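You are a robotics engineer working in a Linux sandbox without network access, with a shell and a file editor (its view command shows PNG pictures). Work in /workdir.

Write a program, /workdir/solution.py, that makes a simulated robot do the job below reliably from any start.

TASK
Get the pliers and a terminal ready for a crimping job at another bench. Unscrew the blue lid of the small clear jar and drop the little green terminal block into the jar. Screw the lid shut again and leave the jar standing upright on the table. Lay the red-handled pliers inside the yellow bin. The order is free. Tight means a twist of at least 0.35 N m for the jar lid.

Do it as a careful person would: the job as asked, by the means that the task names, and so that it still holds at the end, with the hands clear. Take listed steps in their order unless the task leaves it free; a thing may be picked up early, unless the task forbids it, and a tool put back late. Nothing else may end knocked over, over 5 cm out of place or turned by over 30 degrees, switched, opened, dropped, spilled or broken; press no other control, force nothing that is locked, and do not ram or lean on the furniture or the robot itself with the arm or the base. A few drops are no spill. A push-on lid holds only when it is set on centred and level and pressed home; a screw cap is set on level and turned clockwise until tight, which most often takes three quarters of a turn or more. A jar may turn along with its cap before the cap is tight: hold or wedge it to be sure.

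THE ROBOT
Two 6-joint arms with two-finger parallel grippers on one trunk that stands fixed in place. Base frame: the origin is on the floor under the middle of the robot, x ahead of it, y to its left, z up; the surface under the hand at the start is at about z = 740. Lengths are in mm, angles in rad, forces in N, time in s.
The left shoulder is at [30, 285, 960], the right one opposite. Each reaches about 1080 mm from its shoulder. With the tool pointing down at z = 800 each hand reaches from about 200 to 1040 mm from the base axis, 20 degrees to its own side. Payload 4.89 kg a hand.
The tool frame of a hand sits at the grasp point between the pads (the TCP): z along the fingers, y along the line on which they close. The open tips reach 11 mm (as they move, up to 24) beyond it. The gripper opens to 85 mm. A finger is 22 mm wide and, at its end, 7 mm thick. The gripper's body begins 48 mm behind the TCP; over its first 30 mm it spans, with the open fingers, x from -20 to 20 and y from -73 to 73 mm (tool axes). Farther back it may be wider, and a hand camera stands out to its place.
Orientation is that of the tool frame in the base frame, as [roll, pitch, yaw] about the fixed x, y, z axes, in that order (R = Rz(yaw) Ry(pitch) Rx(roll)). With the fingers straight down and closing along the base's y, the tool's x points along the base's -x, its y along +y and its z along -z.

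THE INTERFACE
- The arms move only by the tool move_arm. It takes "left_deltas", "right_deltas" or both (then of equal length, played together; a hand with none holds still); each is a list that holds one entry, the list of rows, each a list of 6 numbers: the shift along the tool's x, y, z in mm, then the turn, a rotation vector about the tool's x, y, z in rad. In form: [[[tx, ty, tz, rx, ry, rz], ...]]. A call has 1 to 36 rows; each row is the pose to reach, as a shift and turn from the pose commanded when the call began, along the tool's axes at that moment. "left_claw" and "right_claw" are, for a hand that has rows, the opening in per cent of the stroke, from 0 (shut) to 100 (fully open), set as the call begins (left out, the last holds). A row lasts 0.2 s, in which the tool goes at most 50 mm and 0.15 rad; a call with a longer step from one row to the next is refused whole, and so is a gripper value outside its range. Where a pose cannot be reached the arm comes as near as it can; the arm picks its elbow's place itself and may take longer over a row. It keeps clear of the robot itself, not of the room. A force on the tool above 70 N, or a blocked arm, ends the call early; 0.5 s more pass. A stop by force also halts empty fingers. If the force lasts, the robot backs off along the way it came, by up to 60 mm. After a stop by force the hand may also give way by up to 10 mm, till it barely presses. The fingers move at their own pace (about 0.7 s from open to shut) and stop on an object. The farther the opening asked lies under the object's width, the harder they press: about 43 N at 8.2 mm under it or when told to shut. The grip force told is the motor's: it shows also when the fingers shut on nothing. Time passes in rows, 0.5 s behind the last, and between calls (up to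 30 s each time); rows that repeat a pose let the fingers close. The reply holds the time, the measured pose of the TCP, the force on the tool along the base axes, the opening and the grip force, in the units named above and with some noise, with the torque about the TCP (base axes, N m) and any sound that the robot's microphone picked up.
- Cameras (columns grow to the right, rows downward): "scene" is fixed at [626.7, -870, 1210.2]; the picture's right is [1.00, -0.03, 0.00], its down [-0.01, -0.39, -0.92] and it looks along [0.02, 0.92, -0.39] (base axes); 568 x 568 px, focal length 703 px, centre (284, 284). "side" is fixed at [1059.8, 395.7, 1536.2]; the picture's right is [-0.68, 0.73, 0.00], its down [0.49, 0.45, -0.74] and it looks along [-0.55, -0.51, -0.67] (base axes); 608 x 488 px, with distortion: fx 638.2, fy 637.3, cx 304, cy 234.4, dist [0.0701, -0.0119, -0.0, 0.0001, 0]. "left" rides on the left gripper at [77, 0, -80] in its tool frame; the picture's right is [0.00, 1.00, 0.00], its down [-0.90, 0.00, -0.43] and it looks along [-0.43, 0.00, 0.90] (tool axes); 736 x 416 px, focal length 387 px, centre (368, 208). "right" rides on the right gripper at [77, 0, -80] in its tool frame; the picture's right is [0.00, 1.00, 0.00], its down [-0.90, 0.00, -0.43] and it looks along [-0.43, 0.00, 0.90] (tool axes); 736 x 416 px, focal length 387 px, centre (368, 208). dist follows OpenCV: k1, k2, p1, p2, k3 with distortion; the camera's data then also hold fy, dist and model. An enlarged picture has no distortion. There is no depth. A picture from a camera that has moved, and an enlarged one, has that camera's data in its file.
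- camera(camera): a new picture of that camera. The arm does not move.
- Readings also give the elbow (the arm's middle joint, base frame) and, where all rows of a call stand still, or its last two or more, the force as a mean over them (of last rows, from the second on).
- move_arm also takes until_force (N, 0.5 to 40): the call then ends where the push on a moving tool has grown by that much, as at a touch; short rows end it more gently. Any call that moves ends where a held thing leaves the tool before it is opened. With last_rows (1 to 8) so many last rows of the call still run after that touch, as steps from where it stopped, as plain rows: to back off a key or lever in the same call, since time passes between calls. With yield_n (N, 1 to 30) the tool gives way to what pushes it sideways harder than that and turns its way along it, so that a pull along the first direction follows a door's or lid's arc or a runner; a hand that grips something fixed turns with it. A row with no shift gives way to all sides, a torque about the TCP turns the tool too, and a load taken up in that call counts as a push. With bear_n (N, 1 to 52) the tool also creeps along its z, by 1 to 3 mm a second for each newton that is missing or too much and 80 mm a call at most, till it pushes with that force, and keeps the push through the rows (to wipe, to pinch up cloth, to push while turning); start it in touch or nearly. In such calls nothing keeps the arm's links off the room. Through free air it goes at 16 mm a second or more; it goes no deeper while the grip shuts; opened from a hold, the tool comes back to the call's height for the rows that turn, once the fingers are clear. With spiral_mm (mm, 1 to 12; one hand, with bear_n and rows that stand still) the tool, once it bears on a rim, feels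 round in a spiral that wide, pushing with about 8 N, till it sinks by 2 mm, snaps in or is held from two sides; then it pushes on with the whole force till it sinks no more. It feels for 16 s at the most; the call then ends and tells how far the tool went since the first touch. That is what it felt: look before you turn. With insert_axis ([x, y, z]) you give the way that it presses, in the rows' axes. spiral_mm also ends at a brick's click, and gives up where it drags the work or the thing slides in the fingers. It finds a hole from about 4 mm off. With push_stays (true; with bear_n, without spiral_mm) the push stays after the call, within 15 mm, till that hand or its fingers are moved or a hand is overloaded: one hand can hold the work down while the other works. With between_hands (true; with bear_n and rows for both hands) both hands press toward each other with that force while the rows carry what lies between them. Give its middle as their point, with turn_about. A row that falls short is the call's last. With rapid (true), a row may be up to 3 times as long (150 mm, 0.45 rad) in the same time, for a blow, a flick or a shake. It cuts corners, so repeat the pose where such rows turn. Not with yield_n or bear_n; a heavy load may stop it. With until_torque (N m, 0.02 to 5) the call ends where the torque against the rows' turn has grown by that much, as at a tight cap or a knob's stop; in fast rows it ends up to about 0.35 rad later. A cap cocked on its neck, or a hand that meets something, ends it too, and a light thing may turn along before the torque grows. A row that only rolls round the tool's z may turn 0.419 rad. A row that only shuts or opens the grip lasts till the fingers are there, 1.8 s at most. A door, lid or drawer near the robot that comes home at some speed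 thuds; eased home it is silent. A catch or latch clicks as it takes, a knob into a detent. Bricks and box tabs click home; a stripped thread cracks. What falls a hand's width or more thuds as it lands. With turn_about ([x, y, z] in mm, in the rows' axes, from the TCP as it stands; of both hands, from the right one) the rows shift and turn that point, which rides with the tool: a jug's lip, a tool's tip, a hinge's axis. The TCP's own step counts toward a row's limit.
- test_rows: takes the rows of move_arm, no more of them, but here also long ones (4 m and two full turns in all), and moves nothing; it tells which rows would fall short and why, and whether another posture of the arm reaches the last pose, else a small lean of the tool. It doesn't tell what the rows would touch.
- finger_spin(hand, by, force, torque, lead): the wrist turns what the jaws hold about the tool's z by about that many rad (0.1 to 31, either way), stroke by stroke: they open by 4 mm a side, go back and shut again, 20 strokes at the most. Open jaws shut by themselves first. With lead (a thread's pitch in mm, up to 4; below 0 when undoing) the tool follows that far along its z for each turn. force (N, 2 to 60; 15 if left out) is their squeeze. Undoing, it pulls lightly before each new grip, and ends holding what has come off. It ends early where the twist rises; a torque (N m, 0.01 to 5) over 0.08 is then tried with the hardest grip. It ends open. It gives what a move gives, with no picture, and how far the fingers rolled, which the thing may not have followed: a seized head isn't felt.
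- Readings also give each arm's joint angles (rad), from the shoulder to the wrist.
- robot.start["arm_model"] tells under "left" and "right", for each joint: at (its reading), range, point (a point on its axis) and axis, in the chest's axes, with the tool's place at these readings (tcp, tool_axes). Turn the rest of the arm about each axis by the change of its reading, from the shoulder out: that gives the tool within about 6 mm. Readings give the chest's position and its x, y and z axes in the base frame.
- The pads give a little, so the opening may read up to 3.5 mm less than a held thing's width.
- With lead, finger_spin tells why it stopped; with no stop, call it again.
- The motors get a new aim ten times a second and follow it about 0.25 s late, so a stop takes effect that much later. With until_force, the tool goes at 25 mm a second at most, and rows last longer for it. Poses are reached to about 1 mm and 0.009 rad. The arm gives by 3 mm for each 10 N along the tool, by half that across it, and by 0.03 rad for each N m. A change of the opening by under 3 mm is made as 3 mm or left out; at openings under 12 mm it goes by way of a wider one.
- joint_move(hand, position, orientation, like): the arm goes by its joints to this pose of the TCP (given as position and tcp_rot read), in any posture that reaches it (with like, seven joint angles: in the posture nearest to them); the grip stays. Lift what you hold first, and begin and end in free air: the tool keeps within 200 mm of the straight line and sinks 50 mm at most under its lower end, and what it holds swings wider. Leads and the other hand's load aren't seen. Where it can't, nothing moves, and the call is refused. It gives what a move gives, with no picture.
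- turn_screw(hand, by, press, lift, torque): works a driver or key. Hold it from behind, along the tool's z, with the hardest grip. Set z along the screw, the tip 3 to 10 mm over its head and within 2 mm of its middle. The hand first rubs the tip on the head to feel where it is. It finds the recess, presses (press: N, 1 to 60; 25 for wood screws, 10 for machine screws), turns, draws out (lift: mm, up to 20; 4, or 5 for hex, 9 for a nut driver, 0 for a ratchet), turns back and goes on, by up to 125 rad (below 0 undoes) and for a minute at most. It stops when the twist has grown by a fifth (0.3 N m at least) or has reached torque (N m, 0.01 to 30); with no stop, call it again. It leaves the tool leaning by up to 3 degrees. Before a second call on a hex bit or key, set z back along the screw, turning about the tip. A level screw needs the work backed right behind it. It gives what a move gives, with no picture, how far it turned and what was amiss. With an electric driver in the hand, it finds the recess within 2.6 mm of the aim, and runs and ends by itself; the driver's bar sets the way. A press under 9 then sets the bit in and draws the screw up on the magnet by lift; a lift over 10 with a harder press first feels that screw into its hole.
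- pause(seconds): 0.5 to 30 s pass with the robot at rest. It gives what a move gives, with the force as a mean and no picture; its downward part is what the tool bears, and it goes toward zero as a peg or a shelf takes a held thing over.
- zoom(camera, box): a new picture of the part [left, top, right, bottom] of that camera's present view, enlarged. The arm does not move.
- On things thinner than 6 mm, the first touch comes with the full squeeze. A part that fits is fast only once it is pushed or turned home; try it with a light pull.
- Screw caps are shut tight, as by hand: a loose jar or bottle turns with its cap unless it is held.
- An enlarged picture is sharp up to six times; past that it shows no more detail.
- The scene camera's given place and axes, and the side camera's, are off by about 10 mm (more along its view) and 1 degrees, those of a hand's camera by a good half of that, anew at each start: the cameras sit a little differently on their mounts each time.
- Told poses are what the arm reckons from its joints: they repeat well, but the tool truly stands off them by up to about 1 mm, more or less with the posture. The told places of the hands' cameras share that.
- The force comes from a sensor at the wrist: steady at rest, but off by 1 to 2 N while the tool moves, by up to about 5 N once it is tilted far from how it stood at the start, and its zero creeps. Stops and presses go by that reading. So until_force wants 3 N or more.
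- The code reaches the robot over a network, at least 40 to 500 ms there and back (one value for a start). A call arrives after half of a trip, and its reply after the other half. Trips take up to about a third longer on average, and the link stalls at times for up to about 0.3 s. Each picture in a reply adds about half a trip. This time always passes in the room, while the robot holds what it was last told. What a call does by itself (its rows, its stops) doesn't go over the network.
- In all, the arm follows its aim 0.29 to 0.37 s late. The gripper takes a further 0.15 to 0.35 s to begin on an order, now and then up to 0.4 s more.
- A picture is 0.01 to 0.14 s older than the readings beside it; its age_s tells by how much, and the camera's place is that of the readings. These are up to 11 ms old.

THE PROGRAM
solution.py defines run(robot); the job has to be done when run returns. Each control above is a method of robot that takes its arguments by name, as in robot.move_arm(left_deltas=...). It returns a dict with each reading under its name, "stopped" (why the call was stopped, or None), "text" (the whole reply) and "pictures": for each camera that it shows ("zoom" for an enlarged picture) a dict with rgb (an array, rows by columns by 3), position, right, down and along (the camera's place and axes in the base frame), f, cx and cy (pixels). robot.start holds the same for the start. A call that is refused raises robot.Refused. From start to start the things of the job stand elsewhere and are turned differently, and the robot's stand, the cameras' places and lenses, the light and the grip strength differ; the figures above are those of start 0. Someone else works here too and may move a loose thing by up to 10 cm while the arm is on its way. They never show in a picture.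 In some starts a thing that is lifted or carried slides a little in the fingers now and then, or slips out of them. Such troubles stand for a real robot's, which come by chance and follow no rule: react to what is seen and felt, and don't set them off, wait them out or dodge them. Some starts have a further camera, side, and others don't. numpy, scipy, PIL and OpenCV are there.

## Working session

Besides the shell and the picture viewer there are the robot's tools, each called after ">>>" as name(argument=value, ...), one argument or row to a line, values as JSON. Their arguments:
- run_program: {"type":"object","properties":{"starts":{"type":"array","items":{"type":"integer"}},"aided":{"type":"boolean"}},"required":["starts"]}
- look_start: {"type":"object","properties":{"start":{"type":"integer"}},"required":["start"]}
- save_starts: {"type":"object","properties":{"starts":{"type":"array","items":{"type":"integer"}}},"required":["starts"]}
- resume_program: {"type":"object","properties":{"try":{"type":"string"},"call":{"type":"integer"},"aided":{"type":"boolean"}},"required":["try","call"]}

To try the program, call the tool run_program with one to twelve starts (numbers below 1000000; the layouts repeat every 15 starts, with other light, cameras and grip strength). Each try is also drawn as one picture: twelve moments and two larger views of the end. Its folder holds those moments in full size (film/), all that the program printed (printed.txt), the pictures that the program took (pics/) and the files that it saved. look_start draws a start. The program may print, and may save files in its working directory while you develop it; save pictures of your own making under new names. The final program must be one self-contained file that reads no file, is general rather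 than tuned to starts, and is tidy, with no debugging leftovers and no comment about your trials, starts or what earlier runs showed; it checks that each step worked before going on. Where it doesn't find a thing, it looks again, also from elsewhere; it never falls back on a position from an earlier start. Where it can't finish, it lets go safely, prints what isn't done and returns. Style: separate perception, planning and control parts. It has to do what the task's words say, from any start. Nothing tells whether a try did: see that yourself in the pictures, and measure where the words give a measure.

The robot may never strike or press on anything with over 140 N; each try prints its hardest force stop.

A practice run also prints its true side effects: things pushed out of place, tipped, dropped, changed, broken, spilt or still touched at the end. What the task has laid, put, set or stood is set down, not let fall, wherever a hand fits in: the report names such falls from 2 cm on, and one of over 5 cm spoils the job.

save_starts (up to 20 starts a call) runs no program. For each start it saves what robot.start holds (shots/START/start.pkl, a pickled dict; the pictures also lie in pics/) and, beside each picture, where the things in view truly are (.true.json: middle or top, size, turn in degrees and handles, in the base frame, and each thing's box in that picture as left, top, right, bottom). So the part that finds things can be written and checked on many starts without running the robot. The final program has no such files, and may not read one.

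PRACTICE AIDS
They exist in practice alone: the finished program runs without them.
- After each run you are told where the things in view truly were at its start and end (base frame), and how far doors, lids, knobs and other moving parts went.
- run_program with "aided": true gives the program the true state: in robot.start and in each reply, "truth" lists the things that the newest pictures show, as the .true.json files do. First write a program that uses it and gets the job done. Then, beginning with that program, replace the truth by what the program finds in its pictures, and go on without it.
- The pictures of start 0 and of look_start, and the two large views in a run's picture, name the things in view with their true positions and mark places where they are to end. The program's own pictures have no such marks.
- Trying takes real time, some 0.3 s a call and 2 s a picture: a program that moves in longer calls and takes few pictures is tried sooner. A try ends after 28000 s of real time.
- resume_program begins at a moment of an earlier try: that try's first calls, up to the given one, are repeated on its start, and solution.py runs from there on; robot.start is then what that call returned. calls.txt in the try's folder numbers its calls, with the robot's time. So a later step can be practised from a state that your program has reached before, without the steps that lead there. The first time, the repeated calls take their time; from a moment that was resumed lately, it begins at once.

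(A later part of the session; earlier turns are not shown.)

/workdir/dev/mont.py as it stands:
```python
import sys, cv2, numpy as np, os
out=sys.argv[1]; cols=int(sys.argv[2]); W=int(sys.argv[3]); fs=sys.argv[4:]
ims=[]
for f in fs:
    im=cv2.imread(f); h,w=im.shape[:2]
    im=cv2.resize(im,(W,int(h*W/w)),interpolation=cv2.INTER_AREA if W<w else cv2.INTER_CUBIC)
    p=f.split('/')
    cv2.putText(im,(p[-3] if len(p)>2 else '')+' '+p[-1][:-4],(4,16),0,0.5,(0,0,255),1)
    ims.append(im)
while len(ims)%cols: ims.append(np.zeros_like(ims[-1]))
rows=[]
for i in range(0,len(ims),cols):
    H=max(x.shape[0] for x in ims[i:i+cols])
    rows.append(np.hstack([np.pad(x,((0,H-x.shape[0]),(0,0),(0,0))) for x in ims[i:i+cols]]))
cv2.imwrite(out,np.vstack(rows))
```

```bash
cd /workdir; cat > dev/core.py <<'E'
import numpy as np, json
from scipy.spatial.transform import Rotation
UP=np.array([0,0,1.])
rad=np.radians
def flat(a): return np.array([np.cos(a),np.sin(a),0.])
def make_pose(point,heading,lean=0.,toward=None):
    toward=heading if toward is None else toward
    return np.r_[point,heading,lean*flat(toward)[:2]]
def axes_of(p):
    return Rotation.from_rotvec([p[5],-p[4],0]).as_matrix()@Rotation.from_euler('z',p[3]).as_matrix()@np.diag([1.,-1,-1])
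def pose_of(point,R,near):
    z=R[:,2]; L=np.arccos(np.clip(-z[2],-1,1)); a=np.arctan2(z[1],z[0])
    p=make_pose(point,0.,L,a); M=axes_of(p)@np.diag([1.,-1,-1]); x=M.T@R[:,0]
    h=np.arctan2(x[1],x[0]); p[3]=near+(h-near+np.pi)%(2*np.pi)-np.pi
    return p
CAM_P=np.array([77,0,-80.]); CAM_R=np.array([[0,1,0],[-0.9021,0,-0.4315],[-0.4315,0,0.9021]]).T
def aim(target,heading,dist,lean=0.,toward=None,px=(0,0)):
    p=make_pose(np.zeros(3),heading,lean,toward); R=axes_of(p)
    ray=R@CAM_R@np.array([px[0]/387,px[1]/387,1]); ray/=np.linalg.norm(ray)
    p[:3]=np.array(target)-dist*ray-R@CAM_P
    return p
class Bot:
    def __init__(s,robot,cmd=None):
        s.robot=robot; s.r=robot.start
        if 'left_position' not in s.r: s.r=robot.pause(seconds=0.5)
        s.cmd={h:s.measured(h,np.pi) for h in ('left','right')}
    def measured(s,h,near=None):
        return pose_of(np.array(s.r[h+'_position']),Rotation.from_euler('xyz',s.r[h+'_tcp_rot']).as_matrix(),s.cmd[h][3] if near is None else near)
    def move(s,h,*targets,step=45.,turn=0.14,still=2,claw=None,**kw):
        path=[]; a=s.cmd[h]
        for b in targets:
            n=max(1,int(np.ceil(max(np.linalg.norm(b[:3]-a[:3])/step,(abs(b[3]-a[3])+np.linalg.norm(b[4:]-a[4:]))/turn))))
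            path+=[a+(b-a)*(i+1)/n for i in range(n)]; a=b
        path+=[a]*still
        while path:
            part,path=path[:36],path[36:]
            R=axes_of(s.cmd[h])
            rows=[np.r_[R.T@(p[:3]-s.cmd[h][:3]),Rotation.from_matrix(R.T@axes_of(p)).as_rotvec()].tolist() for p in part]
            arg={h+'_deltas':[rows]}
            if claw is not None: arg[h+'_claw']=float(claw); claw=None
            s.r=s.robot.move_arm(**arg,**kw)
            s.cmd[h]=part[-1].copy()
            if s.r['stopped']:
                s.cmd[h]=s.measured(h); break
        known=('time_s','left_','right_','chest','right joints','left joints')
        ex=[l for l in s.r['text'].split('\n') if not l.startswith(known)]
        if ex: print('   EXTRA',h,s.r['time_s'],ex)
        return s.r
    def truth(s,name):
        for t in s.r.get('truth',[]):
            if t['name']==name: return t
E
cat > solution.py <<'E'
import sys, os
sys.path.insert(0,'/workdir/dev')
from core import *
def run(robot):
    b=Bot(robot)
    T={t['name']:t for t in robot.start['truth']}
    json.dump(T,open('truth.json','w'))
    lid=np.r_[T['parts jar']['centre'][:2],813]
    park={'left':make_pose([330,600,1100],np.pi),'right':make_pose([400,-450,1100],np.pi)}
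    b.move('left',park['left'])
    V=[(180,330,0,(0,-60)),(90,260,25,(-200,-80)),(90,280,-15,(200,-60)),(180,220,25,(0,0)),(270,280,-15,(-200,-60)),(270,260,25,(200,-80)),(180,300,-20,(0,-120))]
    for h in ('right','left'):
        for hd,d,l,px in V:
            p=aim(lid,rad(hd),d,rad(l),px=px)
            r=b.move(h,p); print(h,np.round(p,2),np.round(b.measured(h)-p,3),r[h+'_joint angles'])
            robot.camera(camera=h)
        if h=='right':
            b.move(h,aim(T['pliers']['centre'],rad(180),230,rad(25))); robot.camera(camera=h)
            b.move(h,aim(T['terminal block']['centre'],rad(180),230,rad(25))); robot.camera(camera=h)
        else:
            c=np.array(T['parts bin']['centre']); a=rad(T['parts bin']['yaw']-90)
            for k in (0,1):
                hd=(a+k*np.pi-rad(-20))%(2*np.pi)+rad(-20)
                b.move(h,aim(c,hd,330,rad(25),px=(0,-30))); robot.camera(camera=h)
                b.move(h,aim(c,hd,330,rad(-10),px=(0,-30))); robot.camera(camera=h)
        b.move(h,park[h])
E
```

```text
(no output)
```

>>> run_program(
  starts=[0,1,2,5],
  aided=true,
)

```text
start 0: the program ran to its end; ended at 98 s after 43 calls; force stops 0; side effects: none; picture: runs/007_start0/film.png
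truly, at the start (base frame, mm): parts jar middle [650.0, 0.0, 775.0], turned -90.0 degrees; terminal block middle [755.0, -163.0, 745.0], turned 156.0 degrees; pliers middle [807.0, -266.0, 748.0], turned -94.0 degrees; parts bin middle [607.0, 185.0, 802.0], turned 95.0 degrees; jar lid middle [650.0, 0.0, 807.0], turned -90.0 degrees; claw finger middle [825.0, 146.0, 828.0], turned to 17.5 degrees (shut 0.0, open 35.0); stripboard middle [725.0, -245.0, 748.0], turned -84.0 degrees; claw boom middle [836.0, 238.0, 826.0], turned to -0.0 degrees (shut -25.0, open 50.0); claw wrist middle [839.0, 185.0, 815.0], turned to 0.0 degrees (shut -75.0, open 75.0); claw thumb middle [865.0, 146.0, 828.0], turned to 17.5 degrees (shut 0.0, open 35.0); claw turntable middle [841.0, 285.0, 815.0], turned to -0.0 degrees (shut -75.0, open 75.0)
truly, at the end (base frame, mm): parts jar middle [650.0, 0.0, 775.0], turned -90.0 degrees; terminal block middle [755.0, -163.0, 745.0], turned 156.0 degrees; pliers middle [807.0, -266.0, 748.0], turned -94.0 degrees; parts bin middle [607.0, 185.0, 802.0], turned 95.0 degrees
truly, parts that move: claw finger turns from 0 (shut) to 35 (open) degrees: 17.5 at the start, 17.5 to 17.5 on the way, 17.5 at the end; claw boom turns from -25 (shut) to 50 (open) degrees: -0 at the start, -0 to -0 on the way, -0 at the end; claw wrist turns from -75 (shut) to 75 (open) degrees: 0 at the start, 0 to 0 on the way, 0 at the end; claw thumb turns from 0 (shut) to 35 (open) degrees: 17.5 at the start, 17.5 to 17.5 on the way, 17.5 at the end; claw turntable turns from -75 (shut) to 75 (open) degrees: -0 at the start, -0 to -0 on the way, -0 at the end; tester slider slides from 0 (shut) to 10 (open) mm: -0 at the start, -0 to -0 on the way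, -0 at the end
0e+00 -4.4000e-01  0.0000e+00] [ 0.086 -0.3   -0.243 -0.004  0.001 -0.002] [0.365, 0.944, 0.0, 0.682, 1.218, 1.422, 0.337]
right [ 5.2265e+02 -3.6140e+01  9.6770e+02  4.7100e+00  0.0000e+00  2.6000e-01] [ 0.45   0.337 -0.101 -0.     0.002  0.001] [0.367, 0.237, 0.0, 1.815, 2.149, 1.325, -1.194]
   EXTRA right 28.1 ['right hand out of reach, approached as far as the arm can: row 7 (row 7: joint 3 at its end (1 is at the shoulder); short by 27.0 mm and 0.07 rad)']
right [ 7.6741e+02  8.0700e+01  9.3558e+02  4.7100e+00 -0.0000e+00 -4.4000e-01] [-2.3607e+01 -1.2003e+01  2.1170e+00 -3.0000e-03 -2.0000e-03  6.7000e-02] [0.55, 1.283, 0.0, 0.023, 1.107, 1.883, -0.988]
right [ 6.07330e+02  0.00000e+00  1.02821e+03  3.14000e+00  3.50000e-01
 -0.00000e+00] [-2.3627e+01 -1.7700e+01 -3.8150e+00 -1.0000e-02  3.0000e-03  6.7000e-02] [0.49, 0.274, 0.0, 1.695, 2.311, 1.676, 0.482]
left [ 631.89    0.   1049.      3.14   -0.      0.  ] [-0.294  0.2   -0.498 -0.002  0.     0.   ] [0.443, 0.508, 0.0, 1.168, 1.676, 1.571, 0.442]
   EXTRA left 52.7 ['left hand out of reach, approached as far as the arm can: row 13 (row 13: joint 3 at its end (1 is at the shoulder); short by 8.0 mm and 0.052 rad)']
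left [ 7.6741e+02 -8.0700e+01  9.3558e+02  1.5700e+00  0.0000e+00  4.4000e-01] [-2.4507e+01  1.5003e+01  1.7917e+01  2.6200e-01  6.0000e-03 -8.0000e-02] [0.545, 1.227, 0.0, 0.098, 1.138, 1.876, -0.735]
left [ 5.2265e+02  3.6140e+01  9.6770e+02  1.5700e+00 -0.0000e+00 -2.6000e-01] [-46.65  -45.137 -15.401   0.229   0.176  -0.058] [0.494, 0.197, 0.0, 1.997, 2.505, 1.375, -0.817]
left [ 6.8381e+02 -0.0000e+00  9.2794e+02  3.1400e+00 -4.4000e-01  0.0000e+00] [-38.914  -7.4     3.557   0.219   0.124  -0.166] [0.356, 0.709, 0.0, 1.121, 1.588, 1.309, 0.545]
left [ 5.2265e+02 -3.6140e+01  9.6770e+02  4.7100e+00  0.0000e+00  2.6000e-01] [-29.65  -43.463  -9.401   0.25    0.05   -0.067] [0.719, 0.506, 0.0, 1.395, 1.81, 1.751, 2.548]
left [ 7.6741e+02  8.0700e+01  9.3558e+02  4.7100e+00 -0.0000e+00 -4.4000e-01] [-6.2107e+01  1.0197e+01  3.6170e+00  2.1900e-01  2.1200e-01 -5.3000e-02] [0.134, 0.485, 0.0, 1.674, 2.454, 1.119, 1.993]
left [ 6.07330e+02  0.00000e+00  1.02821e+03  3.14000e+00  3.50000e-01
 -0.00000e+00] [-4.8027e+01 -1.9800e+01 -4.8150e+00  2.5500e-01  1.0400e-01  2.2000e-02] [0.62, 0.305, 0.0, 1.688, 2.356, 1.847, 0.822]
   EXTRA left 97.9 ["left hand out of reach, approached as far as the arm can: row 8 (row 8: the arm would meet the robot's body; short by 30.0 mm and 0.017 rad)"]

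start 1: the program ran to its end; ended at 94 s after 43 calls; force stops 0; side effects: none; picture: runs/007_start1/film.png
truly, at the start (base frame, mm): parts jar middle [650.0, 0.0, 775.0], turned -90.0 degrees; terminal block middle [717.0, -20.0, 745.0], turned 108.0 degrees; pliers middle [803.0, -170.0, 748.0], turned -88.0 degrees; parts bin middle [634.0, 219.0, 802.0], turned 22.0 degrees; jar lid middle [650.0, 0.0, 807.0], turned -90.0 degrees; claw finger middle [825.0, 146.0, 828.0], turned to 17.5 degrees (shut 0.0, open 35.0)
truly, at the end (base frame, mm): parts jar middle [650.0, 0.0, 775.0], turned -90.0 degrees; terminal block middle [717.0, -20.0, 745.0], turned 108.0 degrees; pliers middle [803.0, -170.0, 748.0], turned -88.0 degrees; parts bin middle [634.0, 219.0, 802.0], turned 22.0 degrees
truly, parts that move: claw finger turns from 0 (shut) to 35 (open) degrees: 17.5 at the start, 17.5 to 17.5 on the way, 17.5 at the end; claw thumb turns from 0 (shut) to 35 (open) degrees: 17.5 at the start, 17.5 to 17.5 on the way, 17.5 at the end; claw wrist turns from -75 (shut) to 75 (open) degrees: 0 at the start, 0 to 0 on the way, 0 at the end; claw boom turns from -25 (shut) to 50 (open) degrees: -0 at the start, -0 to -0 on the way, -0 at the end; claw turntable turns from -75 (shut) to 75 (open) degrees: -0 at the start, -0 to -0 on the way, -0 at the end
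e+00 -4.4000e-01  0.0000e+00] [-0.314  0.2   -0.343 -0.001  0.001 -0.001] [0.365, 0.946, 0.0, 0.681, 1.216, 1.421, 0.335]
right [ 5.2265e+02 -3.6140e+01  9.6770e+02  4.7100e+00  0.0000e+00  2.6000e-01] [ 0.25   0.337  0.099 -0.     0.    -0.001] [0.367, 0.237, 0.0, 1.813, 2.149, 1.326, -1.192]
   EXTRA right 26.9 ['right hand out of reach, approached as far as the arm can: row 7 (row 7: joint 3 at its end (1 is at the shoulder); short by 27.0 mm and 0.07 rad)']
right [ 7.6741e+02  8.0700e+01  9.3558e+02  4.7100e+00 -0.0000e+00 -4.4000e-01] [-2.4007e+01 -1.1903e+01  2.5170e+00 -2.0000e-03  1.0000e-03  6.9000e-02] [0.55, 1.276, 0.0, 0.037, 1.114, 1.881, -0.988]
right [ 6.07330e+02  0.00000e+00  1.02821e+03  3.14000e+00  3.50000e-01
 -0.00000e+00] [-2.3727e+01 -1.7900e+01 -3.9150e+00 -1.1000e-02  5.0000e-03  6.6000e-02] [0.489, 0.272, 0.0, 1.696, 2.314, 1.676, 0.482]
left [ 631.89    0.   1049.      3.14   -0.      0.  ] [-0.294  0.2   -0.498 -0.001 -0.    -0.   ] [0.443, 0.508, 0.0, 1.168, 1.676, 1.571, 0.443]
   EXTRA left 51.5 ['left hand out of reach, approached as far as the arm can: row 13 (row 13: joint 3 at its end (1 is at the shoulder); short by 8.0 mm and 0.052 rad)']
left [ 7.6741e+02 -8.0700e+01  9.3558e+02  1.5700e+00  0.0000e+00  4.4000e-01] [-2.3807e+01  1.5203e+01  1.8017e+01  2.6000e-01  6.0000e-03 -7.5000e-02] [0.546, 1.264, 0.0, 0.023, 1.098, 1.881, -0.735]
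left [ 5.2265e+02  3.6140e+01  9.6770e+02  1.5700e+00 -0.0000e+00 -2.6000e-01] [-46.55  -45.337 -15.901   0.225   0.174  -0.06 ] [0.492, 0.199, 0.0, 1.997, 2.506, 1.372, -0.822]
left [ 6.8381e+02 -0.0000e+00  9.2794e+02  3.1400e+00 -4.4000e-01  0.0000e+00] [-39.314  -8.2     2.857   0.216   0.123  -0.16 ] [0.36, 0.712, 0.0, 1.115, 1.585, 1.314, 0.545]
left [ 5.2265e+02 -3.6140e+01  9.6770e+02  4.7100e+00  0.0000e+00  2.6000e-01] [-30.05  -42.963  -9.701   0.252   0.049  -0.072] [0.717, 0.503, 0.0, 1.401, 1.817, 1.745, 2.548]
left [ 7.6741e+02  8.0700e+01  9.3558e+02  4.7100e+00 -0.0000e+00 -4.4000e-01] [-6.2107e+01  9.9970e+00  4.0170e+00  2.1800e-01  2.1200e-01 -5.2000e-02] [0.136, 0.485, 0.0, 1.674, 2.456, 1.121, 1.993]
left [ 6.07330e+02  0.00000e+00  1.02821e+03  3.14000e+00  3.50000e-01
 -0.00000e+00] [-4.7827e+01 -2.0200e+01 -5.0150e+00  2.5600e-01  1.0600e-01  2.0000e-02] [0.62, 0.305, 0.0, 1.689, 2.363, 1.845, 0.824]
   EXTRA left 94.3 ["left hand out of reach, approached as far as the arm can: row 7 (row 7: the arm would meet the robot's body; short by 28.0 mm and 0.087 rad)"]

start 2: the program ran to its end; ended at 97 s after 43 calls; force stops 0; side effects: none; picture: runs/007_start2/film.png
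truly, at the start (base frame, mm): parts jar middle [650.0, 0.0, 775.0], turned -90.0 degrees; terminal block middle [776.0, -152.0, 745.0], turned -15.0 degrees; pliers middle [763.0, -333.0, 748.0], turned 172.0 degrees; parts bin middle [580.0, 191.0, 802.0], turned -174.0 degrees; jar lid middle [650.0, 0.0, 807.0], turned -90.0 degrees; stripboard middle [725.0, -245.0, 748.0], turned -84.0 degrees; claw finger middle [825.0, 146.0, 828.0], turned to 17.5 degrees (shut 0.0, open 35.0); claw boom middle [836.0, 238.0, 826.0], turned to -0.0 degrees (shut -25.0, open 50.0); claw wrist middle [839.0, 185.0, 815.0], turned to 0.0 degrees (shut -75.0, open 75.0); claw turntable middle [841.0, 285.0, 815.0], turned to -0.0 degrees (shut -75.0, open 75.0)
truly, at the end (base frame, mm): parts jar middle [650.0, 0.0, 775.0], turned -90.0 degrees; terminal block middle [776.0, -152.0, 745.0], turned -15.0 degrees; pliers middle [763.0, -333.0, 748.0], turned 172.0 degrees; parts bin middle [580.0, 191.0, 802.0], turned -174.0 degrees
truly, parts that move: claw finger turns from 0 (shut) to 35 (open) degrees: 17.5 at the start, 17.5 to 17.5 on the way, 17.5 at the end; claw boom turns from -25 (shut) to 50 (open) degrees: -0 at the start, -0 to -0 on the way, -0 at the end; claw wrist turns from -75 (shut) to 75 (open) degrees: 0 at the start, 0 to 0 on the way, 0 at the end; claw turntable turns from -75 (shut) to 75 (open) degrees: -0 at the start, -0 to -0 on the way, -0 at the end; claw thumb turns from 0 (shut) to 35 (open) degrees: 17.5 at the start, 17.5 to 17.5 on the way, 17.5 at the end; tester slider slides from 0 (shut) to 10 (open) mm: -0 at the start, -0 to -0 on the way, -0 at the end; heater switch turns from -12 (shut) to 12 (open) degrees: -12 at the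 start, -12 to -12 on the way, -12 at the end
1400e+00 -4.4000e-01  0.0000e+00] [ 0.286  0.    -0.343 -0.004 -0.001  0.   ] [0.363, 0.946, 0.0, 0.679, 1.215, 1.419, 0.337]
right [ 5.2265e+02 -3.6140e+01  9.6770e+02  4.7100e+00  0.0000e+00  2.6000e-01] [-0.15   0.037 -0.301 -0.003  0.001 -0.002] [0.368, 0.237, 0.0, 1.813, 2.147, 1.328, -1.189]
   EXTRA right 27.6 ['right hand out of reach, approached as far as the arm can: row 7 (row 7: joint 3 at its end (1 is at the shoulder); short by 27.0 mm and 0.07 rad)']
right [ 7.6741e+02  8.0700e+01  9.3558e+02  4.7100e+00 -0.0000e+00 -4.4000e-01] [-2.3507e+01 -1.1403e+01  2.6170e+00 -2.0000e-03  3.0000e-03  6.8000e-02] [0.55, 1.276, 0.0, 0.037, 1.117, 1.883, -0.988]
right [ 6.07330e+02  0.00000e+00  1.02821e+03  3.14000e+00  3.50000e-01
 -0.00000e+00] [-2.3327e+01 -1.8000e+01 -4.0150e+00 -1.2000e-02  3.0000e-03  6.4000e-02] [0.49, 0.274, 0.0, 1.695, 2.311, 1.677, 0.483]
left [ 631.89    0.   1049.      3.14   -0.      0.  ] [ 0.006 -0.4    0.102 -0.002 -0.    -0.001] [0.443, 0.508, 0.0, 1.166, 1.674, 1.571, 0.443]
   EXTRA left 52.9 ['left hand out of reach, approached as far as the arm can: row 13 (row 13: joint 3 at its end (1 is at the shoulder); short by 8.0 mm and 0.052 rad)']
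left [ 7.6741e+02 -8.0700e+01  9.3558e+02  1.5700e+00  0.0000e+00  4.4000e-01] [-2.4307e+01  1.4403e+01  1.8317e+01  2.6200e-01  8.0000e-03 -7.7000e-02] [0.546, 1.23, 0.0, 0.091, 1.136, 1.88, -0.733]
left [ 5.2265e+02  3.6140e+01  9.6770e+02  1.5700e+00 -0.0000e+00 -2.6000e-01] [-46.45  -45.037 -15.401   0.222   0.174  -0.057] [0.494, 0.199, 0.0, 1.995, 2.503, 1.375, -0.824]
left [ 6.8381e+02 -0.0000e+00  9.2794e+02  3.1400e+00 -4.4000e-01  0.0000e+00] [-39.414  -8.      3.157   0.219   0.127  -0.163] [0.358, 0.709, 0.0, 1.122, 1.593, 1.312, 0.546]
left [ 5.2265e+02 -3.6140e+01  9.6770e+02  4.7100e+00  0.0000e+00  2.6000e-01] [-30.35  -42.863  -9.301   0.252   0.052  -0.075] [0.717, 0.501, 0.0, 1.403, 1.82, 1.747, 2.548]
left [ 7.6741e+02  8.0700e+01  9.3558e+02  4.7100e+00 -0.0000e+00 -4.4000e-01] [-6.1607e+01  1.0097e+01  3.8170e+00  2.1500e-01  2.1000e-01 -5.1000e-02] [0.136, 0.487, 0.0, 1.67, 2.45, 1.122, 1.99]
left [ 6.07330e+02  0.00000e+00  1.02821e+03  3.14000e+00  3.50000e-01
 -0.00000e+00] [-4.7827e+01 -1.9900e+01 -5.6150e+00  2.5600e-01  1.0000e-01  2.3000e-02] [0.62, 0.307, 0.0, 1.684, 2.353, 1.845, 0.824]
   EXTRA left 96.9 ["left hand out of reach, approached as far as the arm can: row 11 (row 11: the arm would meet the robot's body; short by 16.0 mm and 0.052 rad)"]

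start 5: the program ran to its end; ended at 84 s after 43 calls; force stops 0; side effects: none; picture: runs/007_start5/film.png
truly, at the start (base frame, mm): parts jar middle [650.0, 50.0, 775.0], turned -90.0 degrees; terminal block middle [715.0, -95.0, 745.0], turned -172.0 degrees; pliers middle [807.0, -215.0, 748.0], turned -94.0 degrees; parts bin middle [515.0, 339.0, 802.0], turned -108.0 degrees; jar lid middle [650.0, 50.0, 807.0], turned -90.0 degrees; claw boom middle [836.0, 288.0, 826.0], turned to -0.0 degrees (shut -25.0, open 50.0); stripboard middle [725.0, -195.0, 748.0], turned -84.0 degrees; claw finger middle [825.0, 196.0, 828.0], turned to 17.5 degrees (shut 0.0, open 35.0)
truly, at the end (base frame, mm): parts jar middle [650.0, 50.0, 775.0], turned -90.0 degrees; terminal block middle [715.0, -95.0, 745.0], turned -172.0 degrees; pliers middle [807.0, -215.0, 748.0], turned -94.0 degrees; parts bin middle [515.0, 339.0, 802.0], turned -108.0 degrees
truly, parts that move: claw boom turns from -25 (shut) to 50 (open) degrees: -0 at the start, -0 to -0 on the way, -0 at the end; claw finger turns from 0 (shut) to 35 (open) degrees: 17.5 at the start, 17.5 to 17.5 on the way, 17.5 at the end; claw thumb turns from 0 (shut) to 35 (open) degrees: 17.5 at the start, 17.5 to 17.5 on the way, 17.5 at the end; claw wrist turns from -75 (shut) to 75 (open) degrees: 0 at the start, 0 to 0 on the way, 0 at the end; claw turntable turns from -75 (shut) to 75 (open) degrees: -0 at the start, -0 to -0 on the way, -0 at the end; tester slider slides from 0 (shut) to 10 (open) mm: -0 at the start, -0 to -0 on the way, -0 at the end
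.469, 1.126, 1.4, 0.384]
right [5.2265e+02 1.3860e+01 9.6770e+02 4.7100e+00 0.0000e+00 2.6000e-01] [-0.15  -0.263  0.399 -0.001 -0.001 -0.006] [0.45, 0.305, 0.0, 1.726, 2.145, 1.339, -1.107]
   EXTRA right 24.8 ['right hand out of reach, approached as far as the arm can: row 6 (row 6: joint 3 at its end (1 is at the shoulder); short by 13.0 mm and 0.035 rad)']
right [ 7.6741e+02  1.3070e+02  9.3558e+02  4.7100e+00 -0.0000e+00 -4.4000e-01] [-4.6207e+01 -2.2503e+01  5.1170e+00 -5.0000e-03  2.0000e-03  1.3400e-01] [0.586, 1.253, 0.0, 0.068, 1.154, 1.822, -0.958]
right [ 6.07330e+02  5.00000e+01  1.02821e+03  3.14000e+00  3.50000e-01
 -0.00000e+00] [-4.6427e+01 -3.4000e+01 -6.3150e+00 -2.2000e-02  1.0000e-03  1.2500e-01] [0.539, 0.274, 0.0, 1.71, 2.347, 1.641, 0.546]
left [ 631.89   50.   1049.      3.14   -0.      0.  ] [-0.394 -0.5   -0.198 -0.002  0.002  0.001] [0.377, 0.436, 0.0, 1.274, 1.71, 1.571, 0.375]
left [ 7.6741e+02 -3.0700e+01  9.3558e+02  1.5700e+00  0.0000e+00  4.4000e-01] [-1.507e+00  4.030e-01 -8.300e-02  1.000e-03  6.000e-03 -1.000e-03] [0.515, 1.265, 0.0, 0.079, 1.124, 1.95, -1.014]
left [ 5.2265e+02  8.6140e+01  9.6770e+02  1.5700e+00 -0.0000e+00 -2.6000e-01] [-0.65  -0.537  0.699  0.002  0.001 -0.001] [0.279, 0.173, 0.0, 1.888, 2.135, 1.319, -1.281]
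left [ 6.8381e+02  5.0000e+01  9.2794e+02  3.1400e+00 -4.4000e-01  0.0000e+00] [-1.114e+00  0.000e+00  5.570e-01  2.000e-03 -2.000e-03 -1.000e-03] [0.305, 0.864, 0.0, 0.831, 1.272, 1.442, 0.281]
left [5.2265e+02 1.3860e+01 9.6770e+02 4.7100e+00 0.0000e+00 2.6000e-01] [-0.45   0.337  0.599 -0.    -0.001  0.   ] [0.586, 0.426, 0.0, 1.484, 1.761, 1.787, 2.175]
left [ 7.6741e+02  1.3070e+02  9.3558e+02  4.7100e+00 -0.0000e+00 -4.4000e-01] [-0.107 -0.103  0.017  0.002  0.    -0.004] [0.073, 0.646, 0.0, 1.311, 1.993, 1.133, 1.655]
left [ 6.07330e+02  5.00000e+01  1.02821e+03  3.14000e+00  3.50000e-01
 -0.00000e+00] [-0.527 -0.3    0.085 -0.001 -0.002  0.001] [0.445, 0.283, 0.0, 1.662, 2.26, 1.719, 0.421]
   EXTRA left 79.0 ['left hand out of reach, approached as far as the arm can: row 20 (row 20: joint 6 at its end (1 is at the shoulder); short by 1.0 mm and 0.07 rad)']
   EXTRA left 80.4 ['left hand out of reach, approached as far as the arm can: row 1 (row 1: joint 6 at its end (1 is at the shoulder); short by 10.0 mm and 0.052 rad)']
   EXTRA left 83.8 ["left hand out of reach, approached as far as the arm can: row 11 (row 11: the arm would meet the robot's body; short by 3.0 mm and 0.017 rad)"]
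```

```bash
cd /workdir; cat > dev/io_.py <<'E'
import json, glob, cv2, numpy as np, pickle
def load(f):
    c=json.load(open(f[:-4]+'.json')); c['rgb']=cv2.imread(f)[:,:,::-1].copy()
    for k in ('position','right','down','along'): c[k]=np.array(c[k],float)
    return c
def pics(run,cam):
    return [f for f in sorted(glob.glob(f'/workdir/runs/{run}/pics/*_{cam}.png'))]
def shot(s):
    d=pickle.load(open(f'/workdir/shots/{s}/start.pkl','rb')); T={}
    for f in glob.glob(f'/workdir/shots/{s}/pics/*.true.json'):
        for t in json.load(open(f))['things']: T.setdefault(t['name'],t)
    return d,T
E
cat > dev/t_col.py <<'E'
from io_ import *
for s in range(0,20,2):
    d,T=shot(s)
    for cam in ('right',):
        p=d['pictures'][cam]; im=p['rgb'].astype(float)
        def at(P):
            v=np.array(P)-p['position']; z=v@p['along']; u=int(p['cx']+p['f']*(v@p['right'])/z); w=int(p['cy']+p['f']*(v@p['down'])/z); return u,w
        px=im.reshape(-1,3); sat=(px.max(1)-px.min(1))/(px.max(1)+1); ok=(sat<0.25)&(px.max(1)>110)
        wb=np.median(px[ok],0); g=im/wb
        u,w=at(T['jar lid']['centre'] if 'jar lid' in T else np.r_[T['parts jar']['centre'][:2],813])
        out=f"{s} f={p['f']} wb={wb} lid={np.round(np.median(g[w-5:w+5,u-5:u+5].reshape(-1,3),0),2)}"
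        u,w=at(T['terminal block']['centre']); q=g[w-12:w+12,u-12:u+12].reshape(-1,3); k=np.argsort(-(q[:,1]-q[:,0]))[:25]; out+=f" green={np.round(q[k].mean(0),2)}"
        u,w=at(T['pliers']['handles'][0]); q=g[max(0,w-12):w+12,u-12:u+12].reshape(-1,3); k=np.argsort((q[:,1]-q[:,0]))[:60]; out+=f" red={np.round(q[k].mean(0),2)}"
        R=np.c_[p['right'],p['down'],p['along']]
        print(out)
E
cd dev; python3 t_col.py; cd ..; P=runs/007_start2/pics; python3 dev/mont.py dev/a.png 4 480 $(ls $P/*_right.png $P/*_left.png | grep -v 000_)
```

```text
0 f=387.0 wb=[215. 206. 202.] lid=[0.36 0.59 0.88] green=[0.37 0.61 0.42] red=[0.91 0.38 0.36]
2 f=387.0 wb=[185. 191. 206.] lid=[0.38 0.63 0.93] green=[0.44 0.72 0.5 ] red=[0.71 0.26 0.24]
4 f=387.0 wb=[217. 218. 223.] lid=[0.35 0.56 0.83] green=[0.46 0.67 0.51] red=[0.84 0.32 0.29]
6 f=387.0 wb=[222. 223. 223.] lid=[0.33 0.54 0.8 ] green=[0.49 0.68 0.52] red=[0.86 0.33 0.3 ]
8 f=387.0 wb=[196. 189. 193.] lid=[0.35 0.58 0.85] green=[0.38 0.62 0.44] red=[0.82 0.34 0.32]
10 f=387.0 wb=[184. 179. 186.] lid=[0.37 0.6  0.87] green=[0.43 0.69 0.49] red=[0.88 0.36 0.34]
12 f=387.0 wb=[240. 216. 205.] lid=[0.37 0.57 0.83] green=[0.48 0.75 0.55] red=[0.55 0.29 0.27]
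14 f=387.0 wb=[215. 201. 195.] lid=[0.39 0.63 0.92] green=[0.53 0.75 0.58] red=[0.84 0.35 0.32]
16 f=387.0 wb=[196. 184. 172.] lid=[0.37 0.58 0.87] green=[0.48 0.71 0.54] red=[0.92 0.39 0.37]
18 f=387.0 wb=[197. 191. 192.] lid=[0.38 0.62 0.92] green=[0.59 0.74 0.61] red=[0.94 0.4  0.39]
```

View /workdir/dev/a.png

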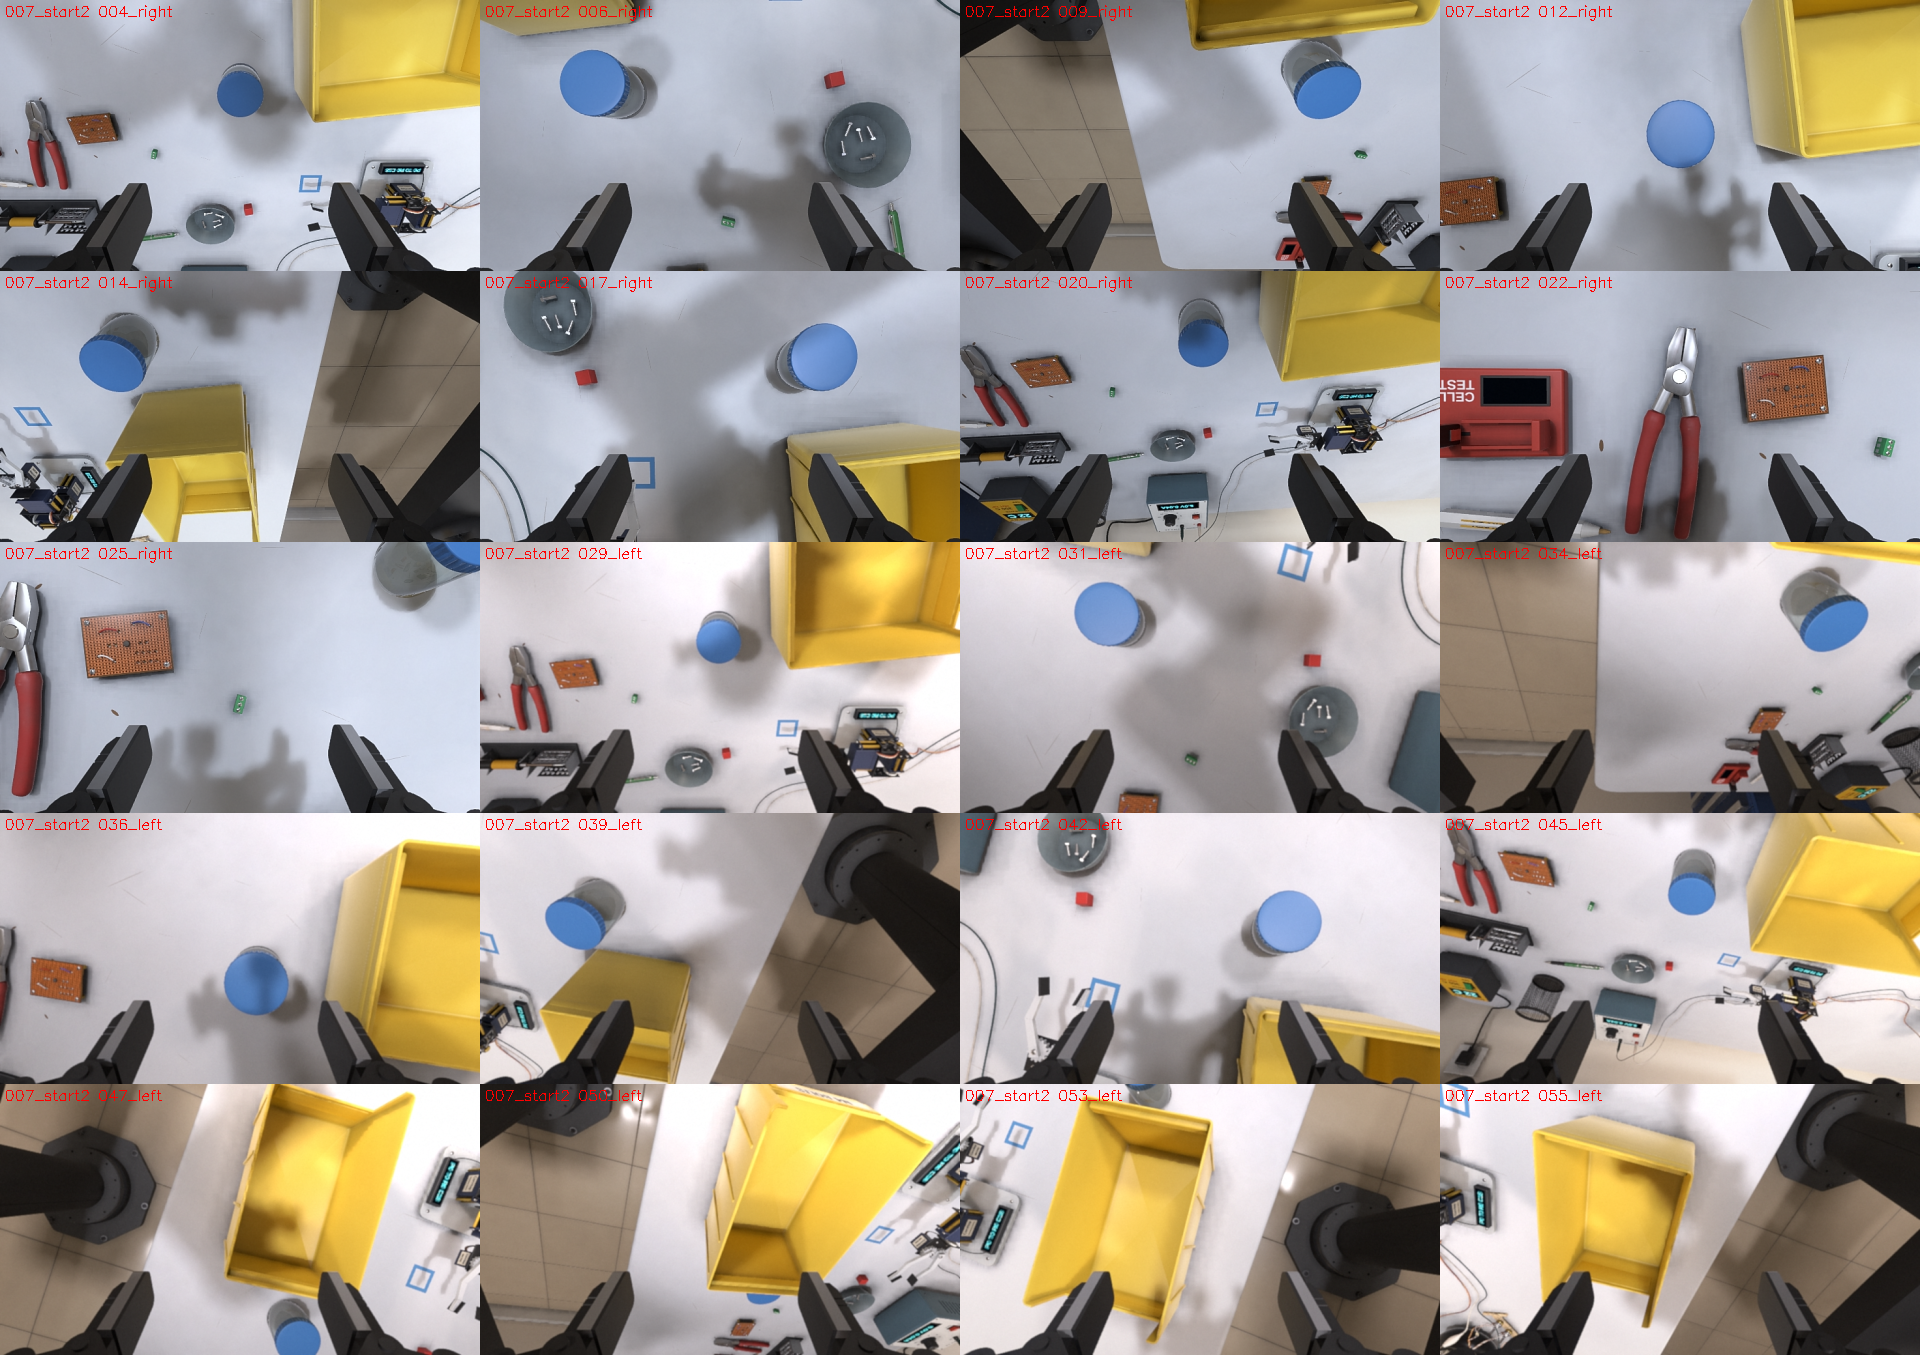

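```bash
cd /workdir; cat > dev/per.py <<'E'
import numpy as np, cv2
from scipy.spatial.transform import Rotation
from scipy.optimize import least_squares
from scipy.ndimage import map_coordinates
LID_R=30.4; LID_H=12.
class View:
    def __init__(s,pic,mount=np.zeros(6)):
        s.f,s.centre=pic['f'],np.array([pic['cx'],pic['cy']])-0.5
        s.told=np.array(pic['position'],float),np.c_[pic['right'],pic['down'],pic['along']]
        rgb=pic['rgb'].astype(np.float32)
        px=rgb[::4,::4].reshape(-1,3); top=px.max(1)
        pale=(top-px.min(1)<0.25*top)&(top>=np.percentile(top,50))&(top<252)
        white=np.median(px[pale],0) if pale.sum()>200 else np.full(3,200.)
        s.rgb=rgb/white.astype(np.float32)
        s.remount(mount)
    def remount(s,m):
        p,R=s.told; s.origin=p+R@m[:3]; s.axes=R@Rotation.from_rotvec(m[3:]).as_matrix()
    def project(s,P):
        d=(np.asarray(P)-s.origin)@s.axes
        return s.centre+s.f*d[...,:2]/np.maximum(d[...,2:],1.)
    def rays(s,px):
        q=(np.asarray(px,float)-s.centre)/s.f
        return np.concatenate([q,np.ones_like(q[...,:1])],-1)@s.axes.T
    def at_height(s,px,z):
        r=s.rays(px); return s.origin+r*((z-s.origin[2])/np.minimum(r[...,2],-1e-3))[...,None]
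def sample(im,px): return map_coordinates(im,[px[...,1],px[...,0]],order=1,mode='nearest')
def outline(mask,signal,reach=4.):
    c=max(cv2.findContours(mask.astype(np.uint8),cv2.RETR_EXTERNAL,cv2.CHAIN_APPROX_NONE)[0],key=len)[:,0].astype(float)
    t=np.roll(c,-4,0)-np.roll(c,4,0); n=np.c_[-t[:,1],t[:,0]]/np.maximum(np.linalg.norm(t,axis=1),1e-6)[:,None]
    k=max(1,len(c)//150); c,n=c[::k],n[::k]
    h,w=mask.shape; ok=(c.min(1)>reach)&(c[:,0]<w-1-reach)&(c[:,1]<h-1-reach); c,n=c[ok],n[ok]
    d=np.linspace(-reach,reach,17)
    prof=sample(signal,c[:,None]+d[None,:,None]*n[:,None])
    g=np.maximum(prof[:,:-1]-prof[:,1:],0)**2
    return c+n*((g@(d[1:]+d[:-1])/2)/(g.sum(1)+1e-12))[:,None]
def blobs(mask,least):
    n,lab,st,_=cv2.connectedComponentsWithStats(mask.astype(np.uint8))
    return [lab==i for i in np.argsort(-st[:,4]) if i and st[i,4]>=least]
def blue(v):
    r,g,b=np.moveaxis(cv2.GaussianBlur(v.rgb,(0,0),0.8),2,0)
    return (b-r>0.22*b+0.05)&(b>g*1.08)&(g>r*1.05)&(b>0.2), b-r
def lid_gaps(v,edge,top,R=LID_R,prof=None):
    dz=np.array([0,0.5,1.5,4,7,10,12.]) ; dr=np.array([1.0,0.4,0,0,0,0,0]) if prof is None else prof
    P=v.at_height(edge[:,None,:],top[2]-dz[None,:])
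    return (np.linalg.norm(P[...,:2]-top[:2],axis=-1)-(R-dr)).min(1)
def find_lid(v,ztop):
    m,sig=blue(v); best=None
    for b in blobs(m,300)[:6]:
        e=outline(b,sig)
        if len(e)<30: continue
        P=v.at_height(e,ztop-3); c=P.mean(0); size=np.linalg.norm(P-c,axis=1).mean()
        if not 15<size<50: continue
        f=least_squares(lambda t:lid_gaps(v,e,t),np.r_[c[:2],ztop],loss='cauchy',f_scale=0.6)
        good=np.mean(abs(f.fun)<1.0)
        if best is None or good>best[0]: best=(good,f.x,e)
    return best
E
cat > dev/t_cal.py <<'E'
from io_ import *; from per import *
import pickle
np.set_printoptions(precision=2,suppress=True,linewidth=200)
def calib(vs,es,top0,R=LID_R,freeR=False):
    def res(x):
        out=[]
        for v,e in zip(vs,es):
            v.remount(x[:6]*[1,1,1,.001,.001,.001]); out.append(lid_gaps(v,e,x[6:9],x[9] if freeR else R)*np.sqrt(30/len(e)))
        return np.r_[np.concatenate(out),x[:6]/[4,4,4,8,8,8]*0.5,(x[9]-R)*0.01]
    f=least_squares(res,np.r_[np.zeros(6),top0,R],loss='soft_l1',f_scale=0.3)
    res(f.x)
    return f.x,[np.sqrt(np.median(lid_gaps(v,e,f.x[6:9],f.x[9])**2)) for v,e in zip(vs,es)]
M={}
for s in (0,1,2,5):
    run=f'007_start{s}'; T=json.load(open(f'../runs/{run}/truth.json')); lid=np.r_[T['parts jar']['centre'][:2],813]
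    for h in ('right','left'):
        vs=[View(load(f)) for f in pics(run,h)[:8]]
        L=[find_lid(v,813) for v in vs]
        ok=[i for i,l in enumerate(L) if l and l[0]>0.8]
        print(s,h,'good',np.array([l[0] if l else 0 for l in L]),'raw err',L[1][1]-lid)
        for name,sub,fr in (('allR',ok,True),('all',ok,False),('1235',[1,2,3,5],False)):
            x,r=calib([vs[i] for i in sub],[L[i][2] for i in sub],L[1][1],freeR=fr)
            print('    ',name,x[:6],'lid err',x[6:9]-lid,'R',round(x[9],2),'res',np.array(r))
            if name=='all': M[s,h]=x[:6]*[1,1,1,.001,.001,.001]
pickle.dump(M,open('mounts.pkl','wb'))
E
cd dev; time python3 t_cal.py
```

```text
0 right good [1.   1.   0.91 0.91 1.   1.   0.93 0.9 ] raw err [-118.5   -16.17  316.7 ]
     allR [  57.37   27.81  104.74  816.66 -309.25  -12.16] lid err [  11.02 -103.62  137.38] R 168.47 res [10.21  2.83  0.31  1.05  1.67  2.05  0.06  5.54]
     all [-32.69  28.25 114.78 426.95 100.03 316.91] lid err [ 6.33 13.97  3.98] R 30.4 res [19.39 38.06 19.05 21.19 11.42  4.4  15.22 14.86]
     1235 [  39.57    7.96  112.96  475.25  -84.18 -176.09] lid err [ 14.93  60.42 -50.91] R 30.4 res [ 7.43  2.49 15.03  8.88]
0 left good [0.85 1.   1.   1.   1.   1.   1.   0.94] raw err [-3.37 -4.39  5.93]
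     allR [  51.19  -91.89   99.32  321.57 -272.75 -362.61] lid err [-18.93 -28.66  25.15] R 122.1 res [13.53  8.89 11.98  1.01  8.81 13.93 14.47  5.36]
     all [  79.89   12.19   45.29  293.87 -297.51 -415.25] lid err [-35.22 -16.66  66.86] R 30.4 res [ 2.06  7.98 30.04  8.91 20.9   5.63 21.85 18.25]
     1235 [ -28.97  -27.02  -78.47 -177.27   28.08 -442.89] lid err [-28.39 -34.51 157.4 ] R 30.4 res [4.61 6.4  8.37 1.81]
1 right good [1.   1.   0.89 0.92 1.   1.   0.9  1.  ] raw err [5.34 0.7  4.04]
     allR [  -3.58 -133.31  399.93  991.25  349.89 1400.38] lid err [  -3.59   -9.63 -168.38] R 122.52 res [16.32 11.46  9.18  1.07  1.82  0.2   0.22  5.73]
     all [ -1.45   7.3  -14.11  16.8   48.55 119.53] lid err [ 3.68 14.23 62.03] R 30.4 res [ 2.12  9.15 18.28  4.42  4.59  8.25  5.56 83.21]
     1235 [-85.72 -46.66  71.42 -74.76 388.43   3.75] lid err [-5.28 21.34 -9.55] R 30.4 res [ 2.21 10.74  2.91  5.35]
1 left good [0.82 1.   0.98 0.99 1.   1.   0.98 0.94] raw err [-2.23  2.45 -2.83]
     allR [-2.95  2.28  4.93  2.35 -0.65  3.2 ] lid err [-0.85 -0.44 -0.29] R 29.77 res [0.77 0.19 0.25 0.16 0.44 0.17 0.19 0.18]
     all [-3.52  1.1   3.72 -2.64  0.81  4.35] lid err [-0.54 -0.38 -0.34] R 30.4 res [0.89 0.43 0.35 0.26 0.24 0.34 0.23 0.36]
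     1235 [-0.04  1.21  2.28 -4.19 -7.89  1.59] lid err [-0.29 -0.01  0.45] R 30.4 res [0.35 0.13 0.45 0.08]
2 right good [0.94 1.   0.93 0.77 1.   1.   0.94 0.9 ] raw err [ 2.23  0.08 -8.54]
     allR [ 0.1   1.44 -3.41  0.86 -2.73  2.72] lid err [-0.03 -0.56  1.46] R 29.85 res [0.16 0.23 0.29 0.21 0.16 0.28 0.21]
     all [ 0.86  1.33 -4.37  0.11 -4.58  2.42] lid err [-0.03 -0.38  1.26] R 30.4 res [0.32 0.51 0.27 0.2  0.22 0.17 0.44]
     1235 [  1.1   -2.12  -4.84 -10.91  -3.19  -1.8 ] lid err [0.34 0.03 0.55] R 30.4 res [0.36 0.18 0.79 0.1 ]
2 left good [0.75 1.   1.   1.   1.   1.   1.   0.91] raw err [ 14.52  -1.64 -22.48]
     allR [  69.67   16.14   78.45  258.86 -104.73    0.19] lid err [ -19.74 -142.03  160.22] R 202.1 res [6.15 1.79 0.03 1.52 0.27 0.56 3.8 ]
     all [  73.93   -5.88    1.09  137.22 -291.72 -419.66] lid err [-30.83 -16.09  80.46] R 30.4 res [ 5.19 25.16 14.75 17.35  6.33 19.85 22.08]
     1235 [ -22.91  -31.75 -108.48 -190.61  -38.52 -450.79] lid err [-27.79 -39.27 174.46] R 30.4 res [5.26 6.59 7.93 3.05]
5 right good [1.   1.   0.92 0.98 1.   1.   1.   0.96] raw err [ 3.02 -2.41 -7.64]
     allR [ -29.53 -110.    381.44   27.89 1163.32 -455.99] lid err [   0.44   -7.69 -153.17] R 109.92 res [ 8.69 14.87  0.34  9.73  0.42  0.55  0.47 14.32]
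     all [-112.86  -17.59  181.53   90.36  862.18  -83.33] lid err [-8.62 -6.1  -6.71] R 30.4 res [237.26  27.66   6.01  34.26  16.39   8.24  34.09  14.65]
     1235 [ 1.86  0.64 -2.37  0.27  0.1   2.77] lid err [ 0.69 -0.23  0.01] R 30.4 res [0.41 0.17 0.62 0.17]
5 left good [1.   1.   0.91 1.   1.   1.   0.99 1.  ] raw err [  3.77  -1.56 -18.24]
     allR [ 23.32  48.12  16.93 190.31 -75.1   -3.63] lid err [ -0.74   1.82 -12.39] R 30.16 res [221.84   9.3    1.37   7.38   1.64   0.84   1.18   2.58]
     all [ 23.98  48.78  17.12 192.73 -77.11  -4.37] lid err [ -0.78   1.86 -12.29] R 30.4 res [221.     9.34   1.29   7.29   1.68   0.8    1.43   2.48]
     1235 [  5.66   4.13 -14.55   0.6  -11.75 -11.62] lid err [-0.3  -0.54  0.78] R 30.4 res [0.33 0.21 0.43 0.07]
real	0m19.374s
user	0m29.859s
sys	0m0.859s
```

```bash
cd /workdir/dev; python3 - <<'E'
import re
s=open('per.py').read()
s=s.replace("        if best is None or good>best[0]","        if abs(f.x[2]-ztop)>35: continue\n        if best is None or good>best[0]").replace("LID_R=30.4","LID_R=29.9")
open('per.py','w').write(s)
E
time python3 t_cal.py
cat > t_vis.py <<'E'
from io_ import *; from per import *
ims=[]
for run,h in (('007_start0','right'),('007_start2','left')):
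  for f in pics(run,h)[1:7]:
    p=load(f); v=View(p); g,x,e=find_lid(v,813)
    c=e.mean(0).astype(int); k=3; r=55 if np.ptp(e,axis=0).max()<100 else 75; k=320/(2*r)
    M=np.array([[k,0,-k*(c[0]-r)],[0,k,-k*(c[1]-r)]])
    im=cv2.warpAffine(p['rgb'][:,:,::-1],M,(320,320),flags=cv2.INTER_CUBIC)
    for q,d in zip(e,lid_gaps(v,e,x)):
        cv2.circle(im,tuple(np.round(M@np.r_[q,1]).astype(int)),1,(0,255,0) if abs(d)<0.3 else (0,0,255) if d>0 else (0,255,255),-1)
    ims.append(im)
cv2.imwrite('a.png',np.vstack([np.hstack(ims[:6]),np.hstack(ims[6:])]))
E
python3 t_vis.py
```

```text
0 right good [1.   0.98 0.92 0.91 1.   0.99 0.93 0.9 ] raw err [5.52 6.75 5.9 ]
     allR [-3.13 -1.36  2.65 15.94 -6.69  0.12] lid err [0.13 1.22 1.24] R 29.86 res [0.25 0.22 0.25 0.17 0.18 0.18 0.33 0.19]
     all [-3.11 -1.39  2.59 15.77 -6.75  0.05] lid err [0.15 1.22 1.23] R 29.9 res [0.26 0.22 0.24 0.17 0.18 0.16 0.32 0.18]
     1235 [-3.98 -1.64  3.68 17.84 -2.7  -3.23] lid err [ 0.    1.68 -0.04] R 29.9 res [0.21 0.18 0.19 0.12]
0 left good [0.86 1.   0.   0.95 1.   1.   1.   0.94] raw err [-4.83 -4.31 10.95]
     allR [ 1.32 -0.58 12.5  -3.61  7.67  7.01] lid err [ 0.75 -0.33  0.23] R 29.88 res [0.46 0.19 0.26 0.17 0.21 0.27 0.2 ]
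     all [ 1.28 -0.62 12.47 -3.78  7.77  7.08] lid err [ 0.77 -0.33  0.22] R 29.9 res [0.48 0.2  0.25 0.16 0.2  0.26 0.19]Traceback (most recent call last):
  File "/workdir/dev/t_cal.py", line 22, in <module>
    x,r=calib([vs[i] for i in sub],[L[i][2] for i in sub],L[1][1],freeR=fr)
                                    ~~~~^^^
TypeError: 'NoneType' object is not subscriptable

real	0m2.335s
user	0m3.350s
sys	0m0.132s
```

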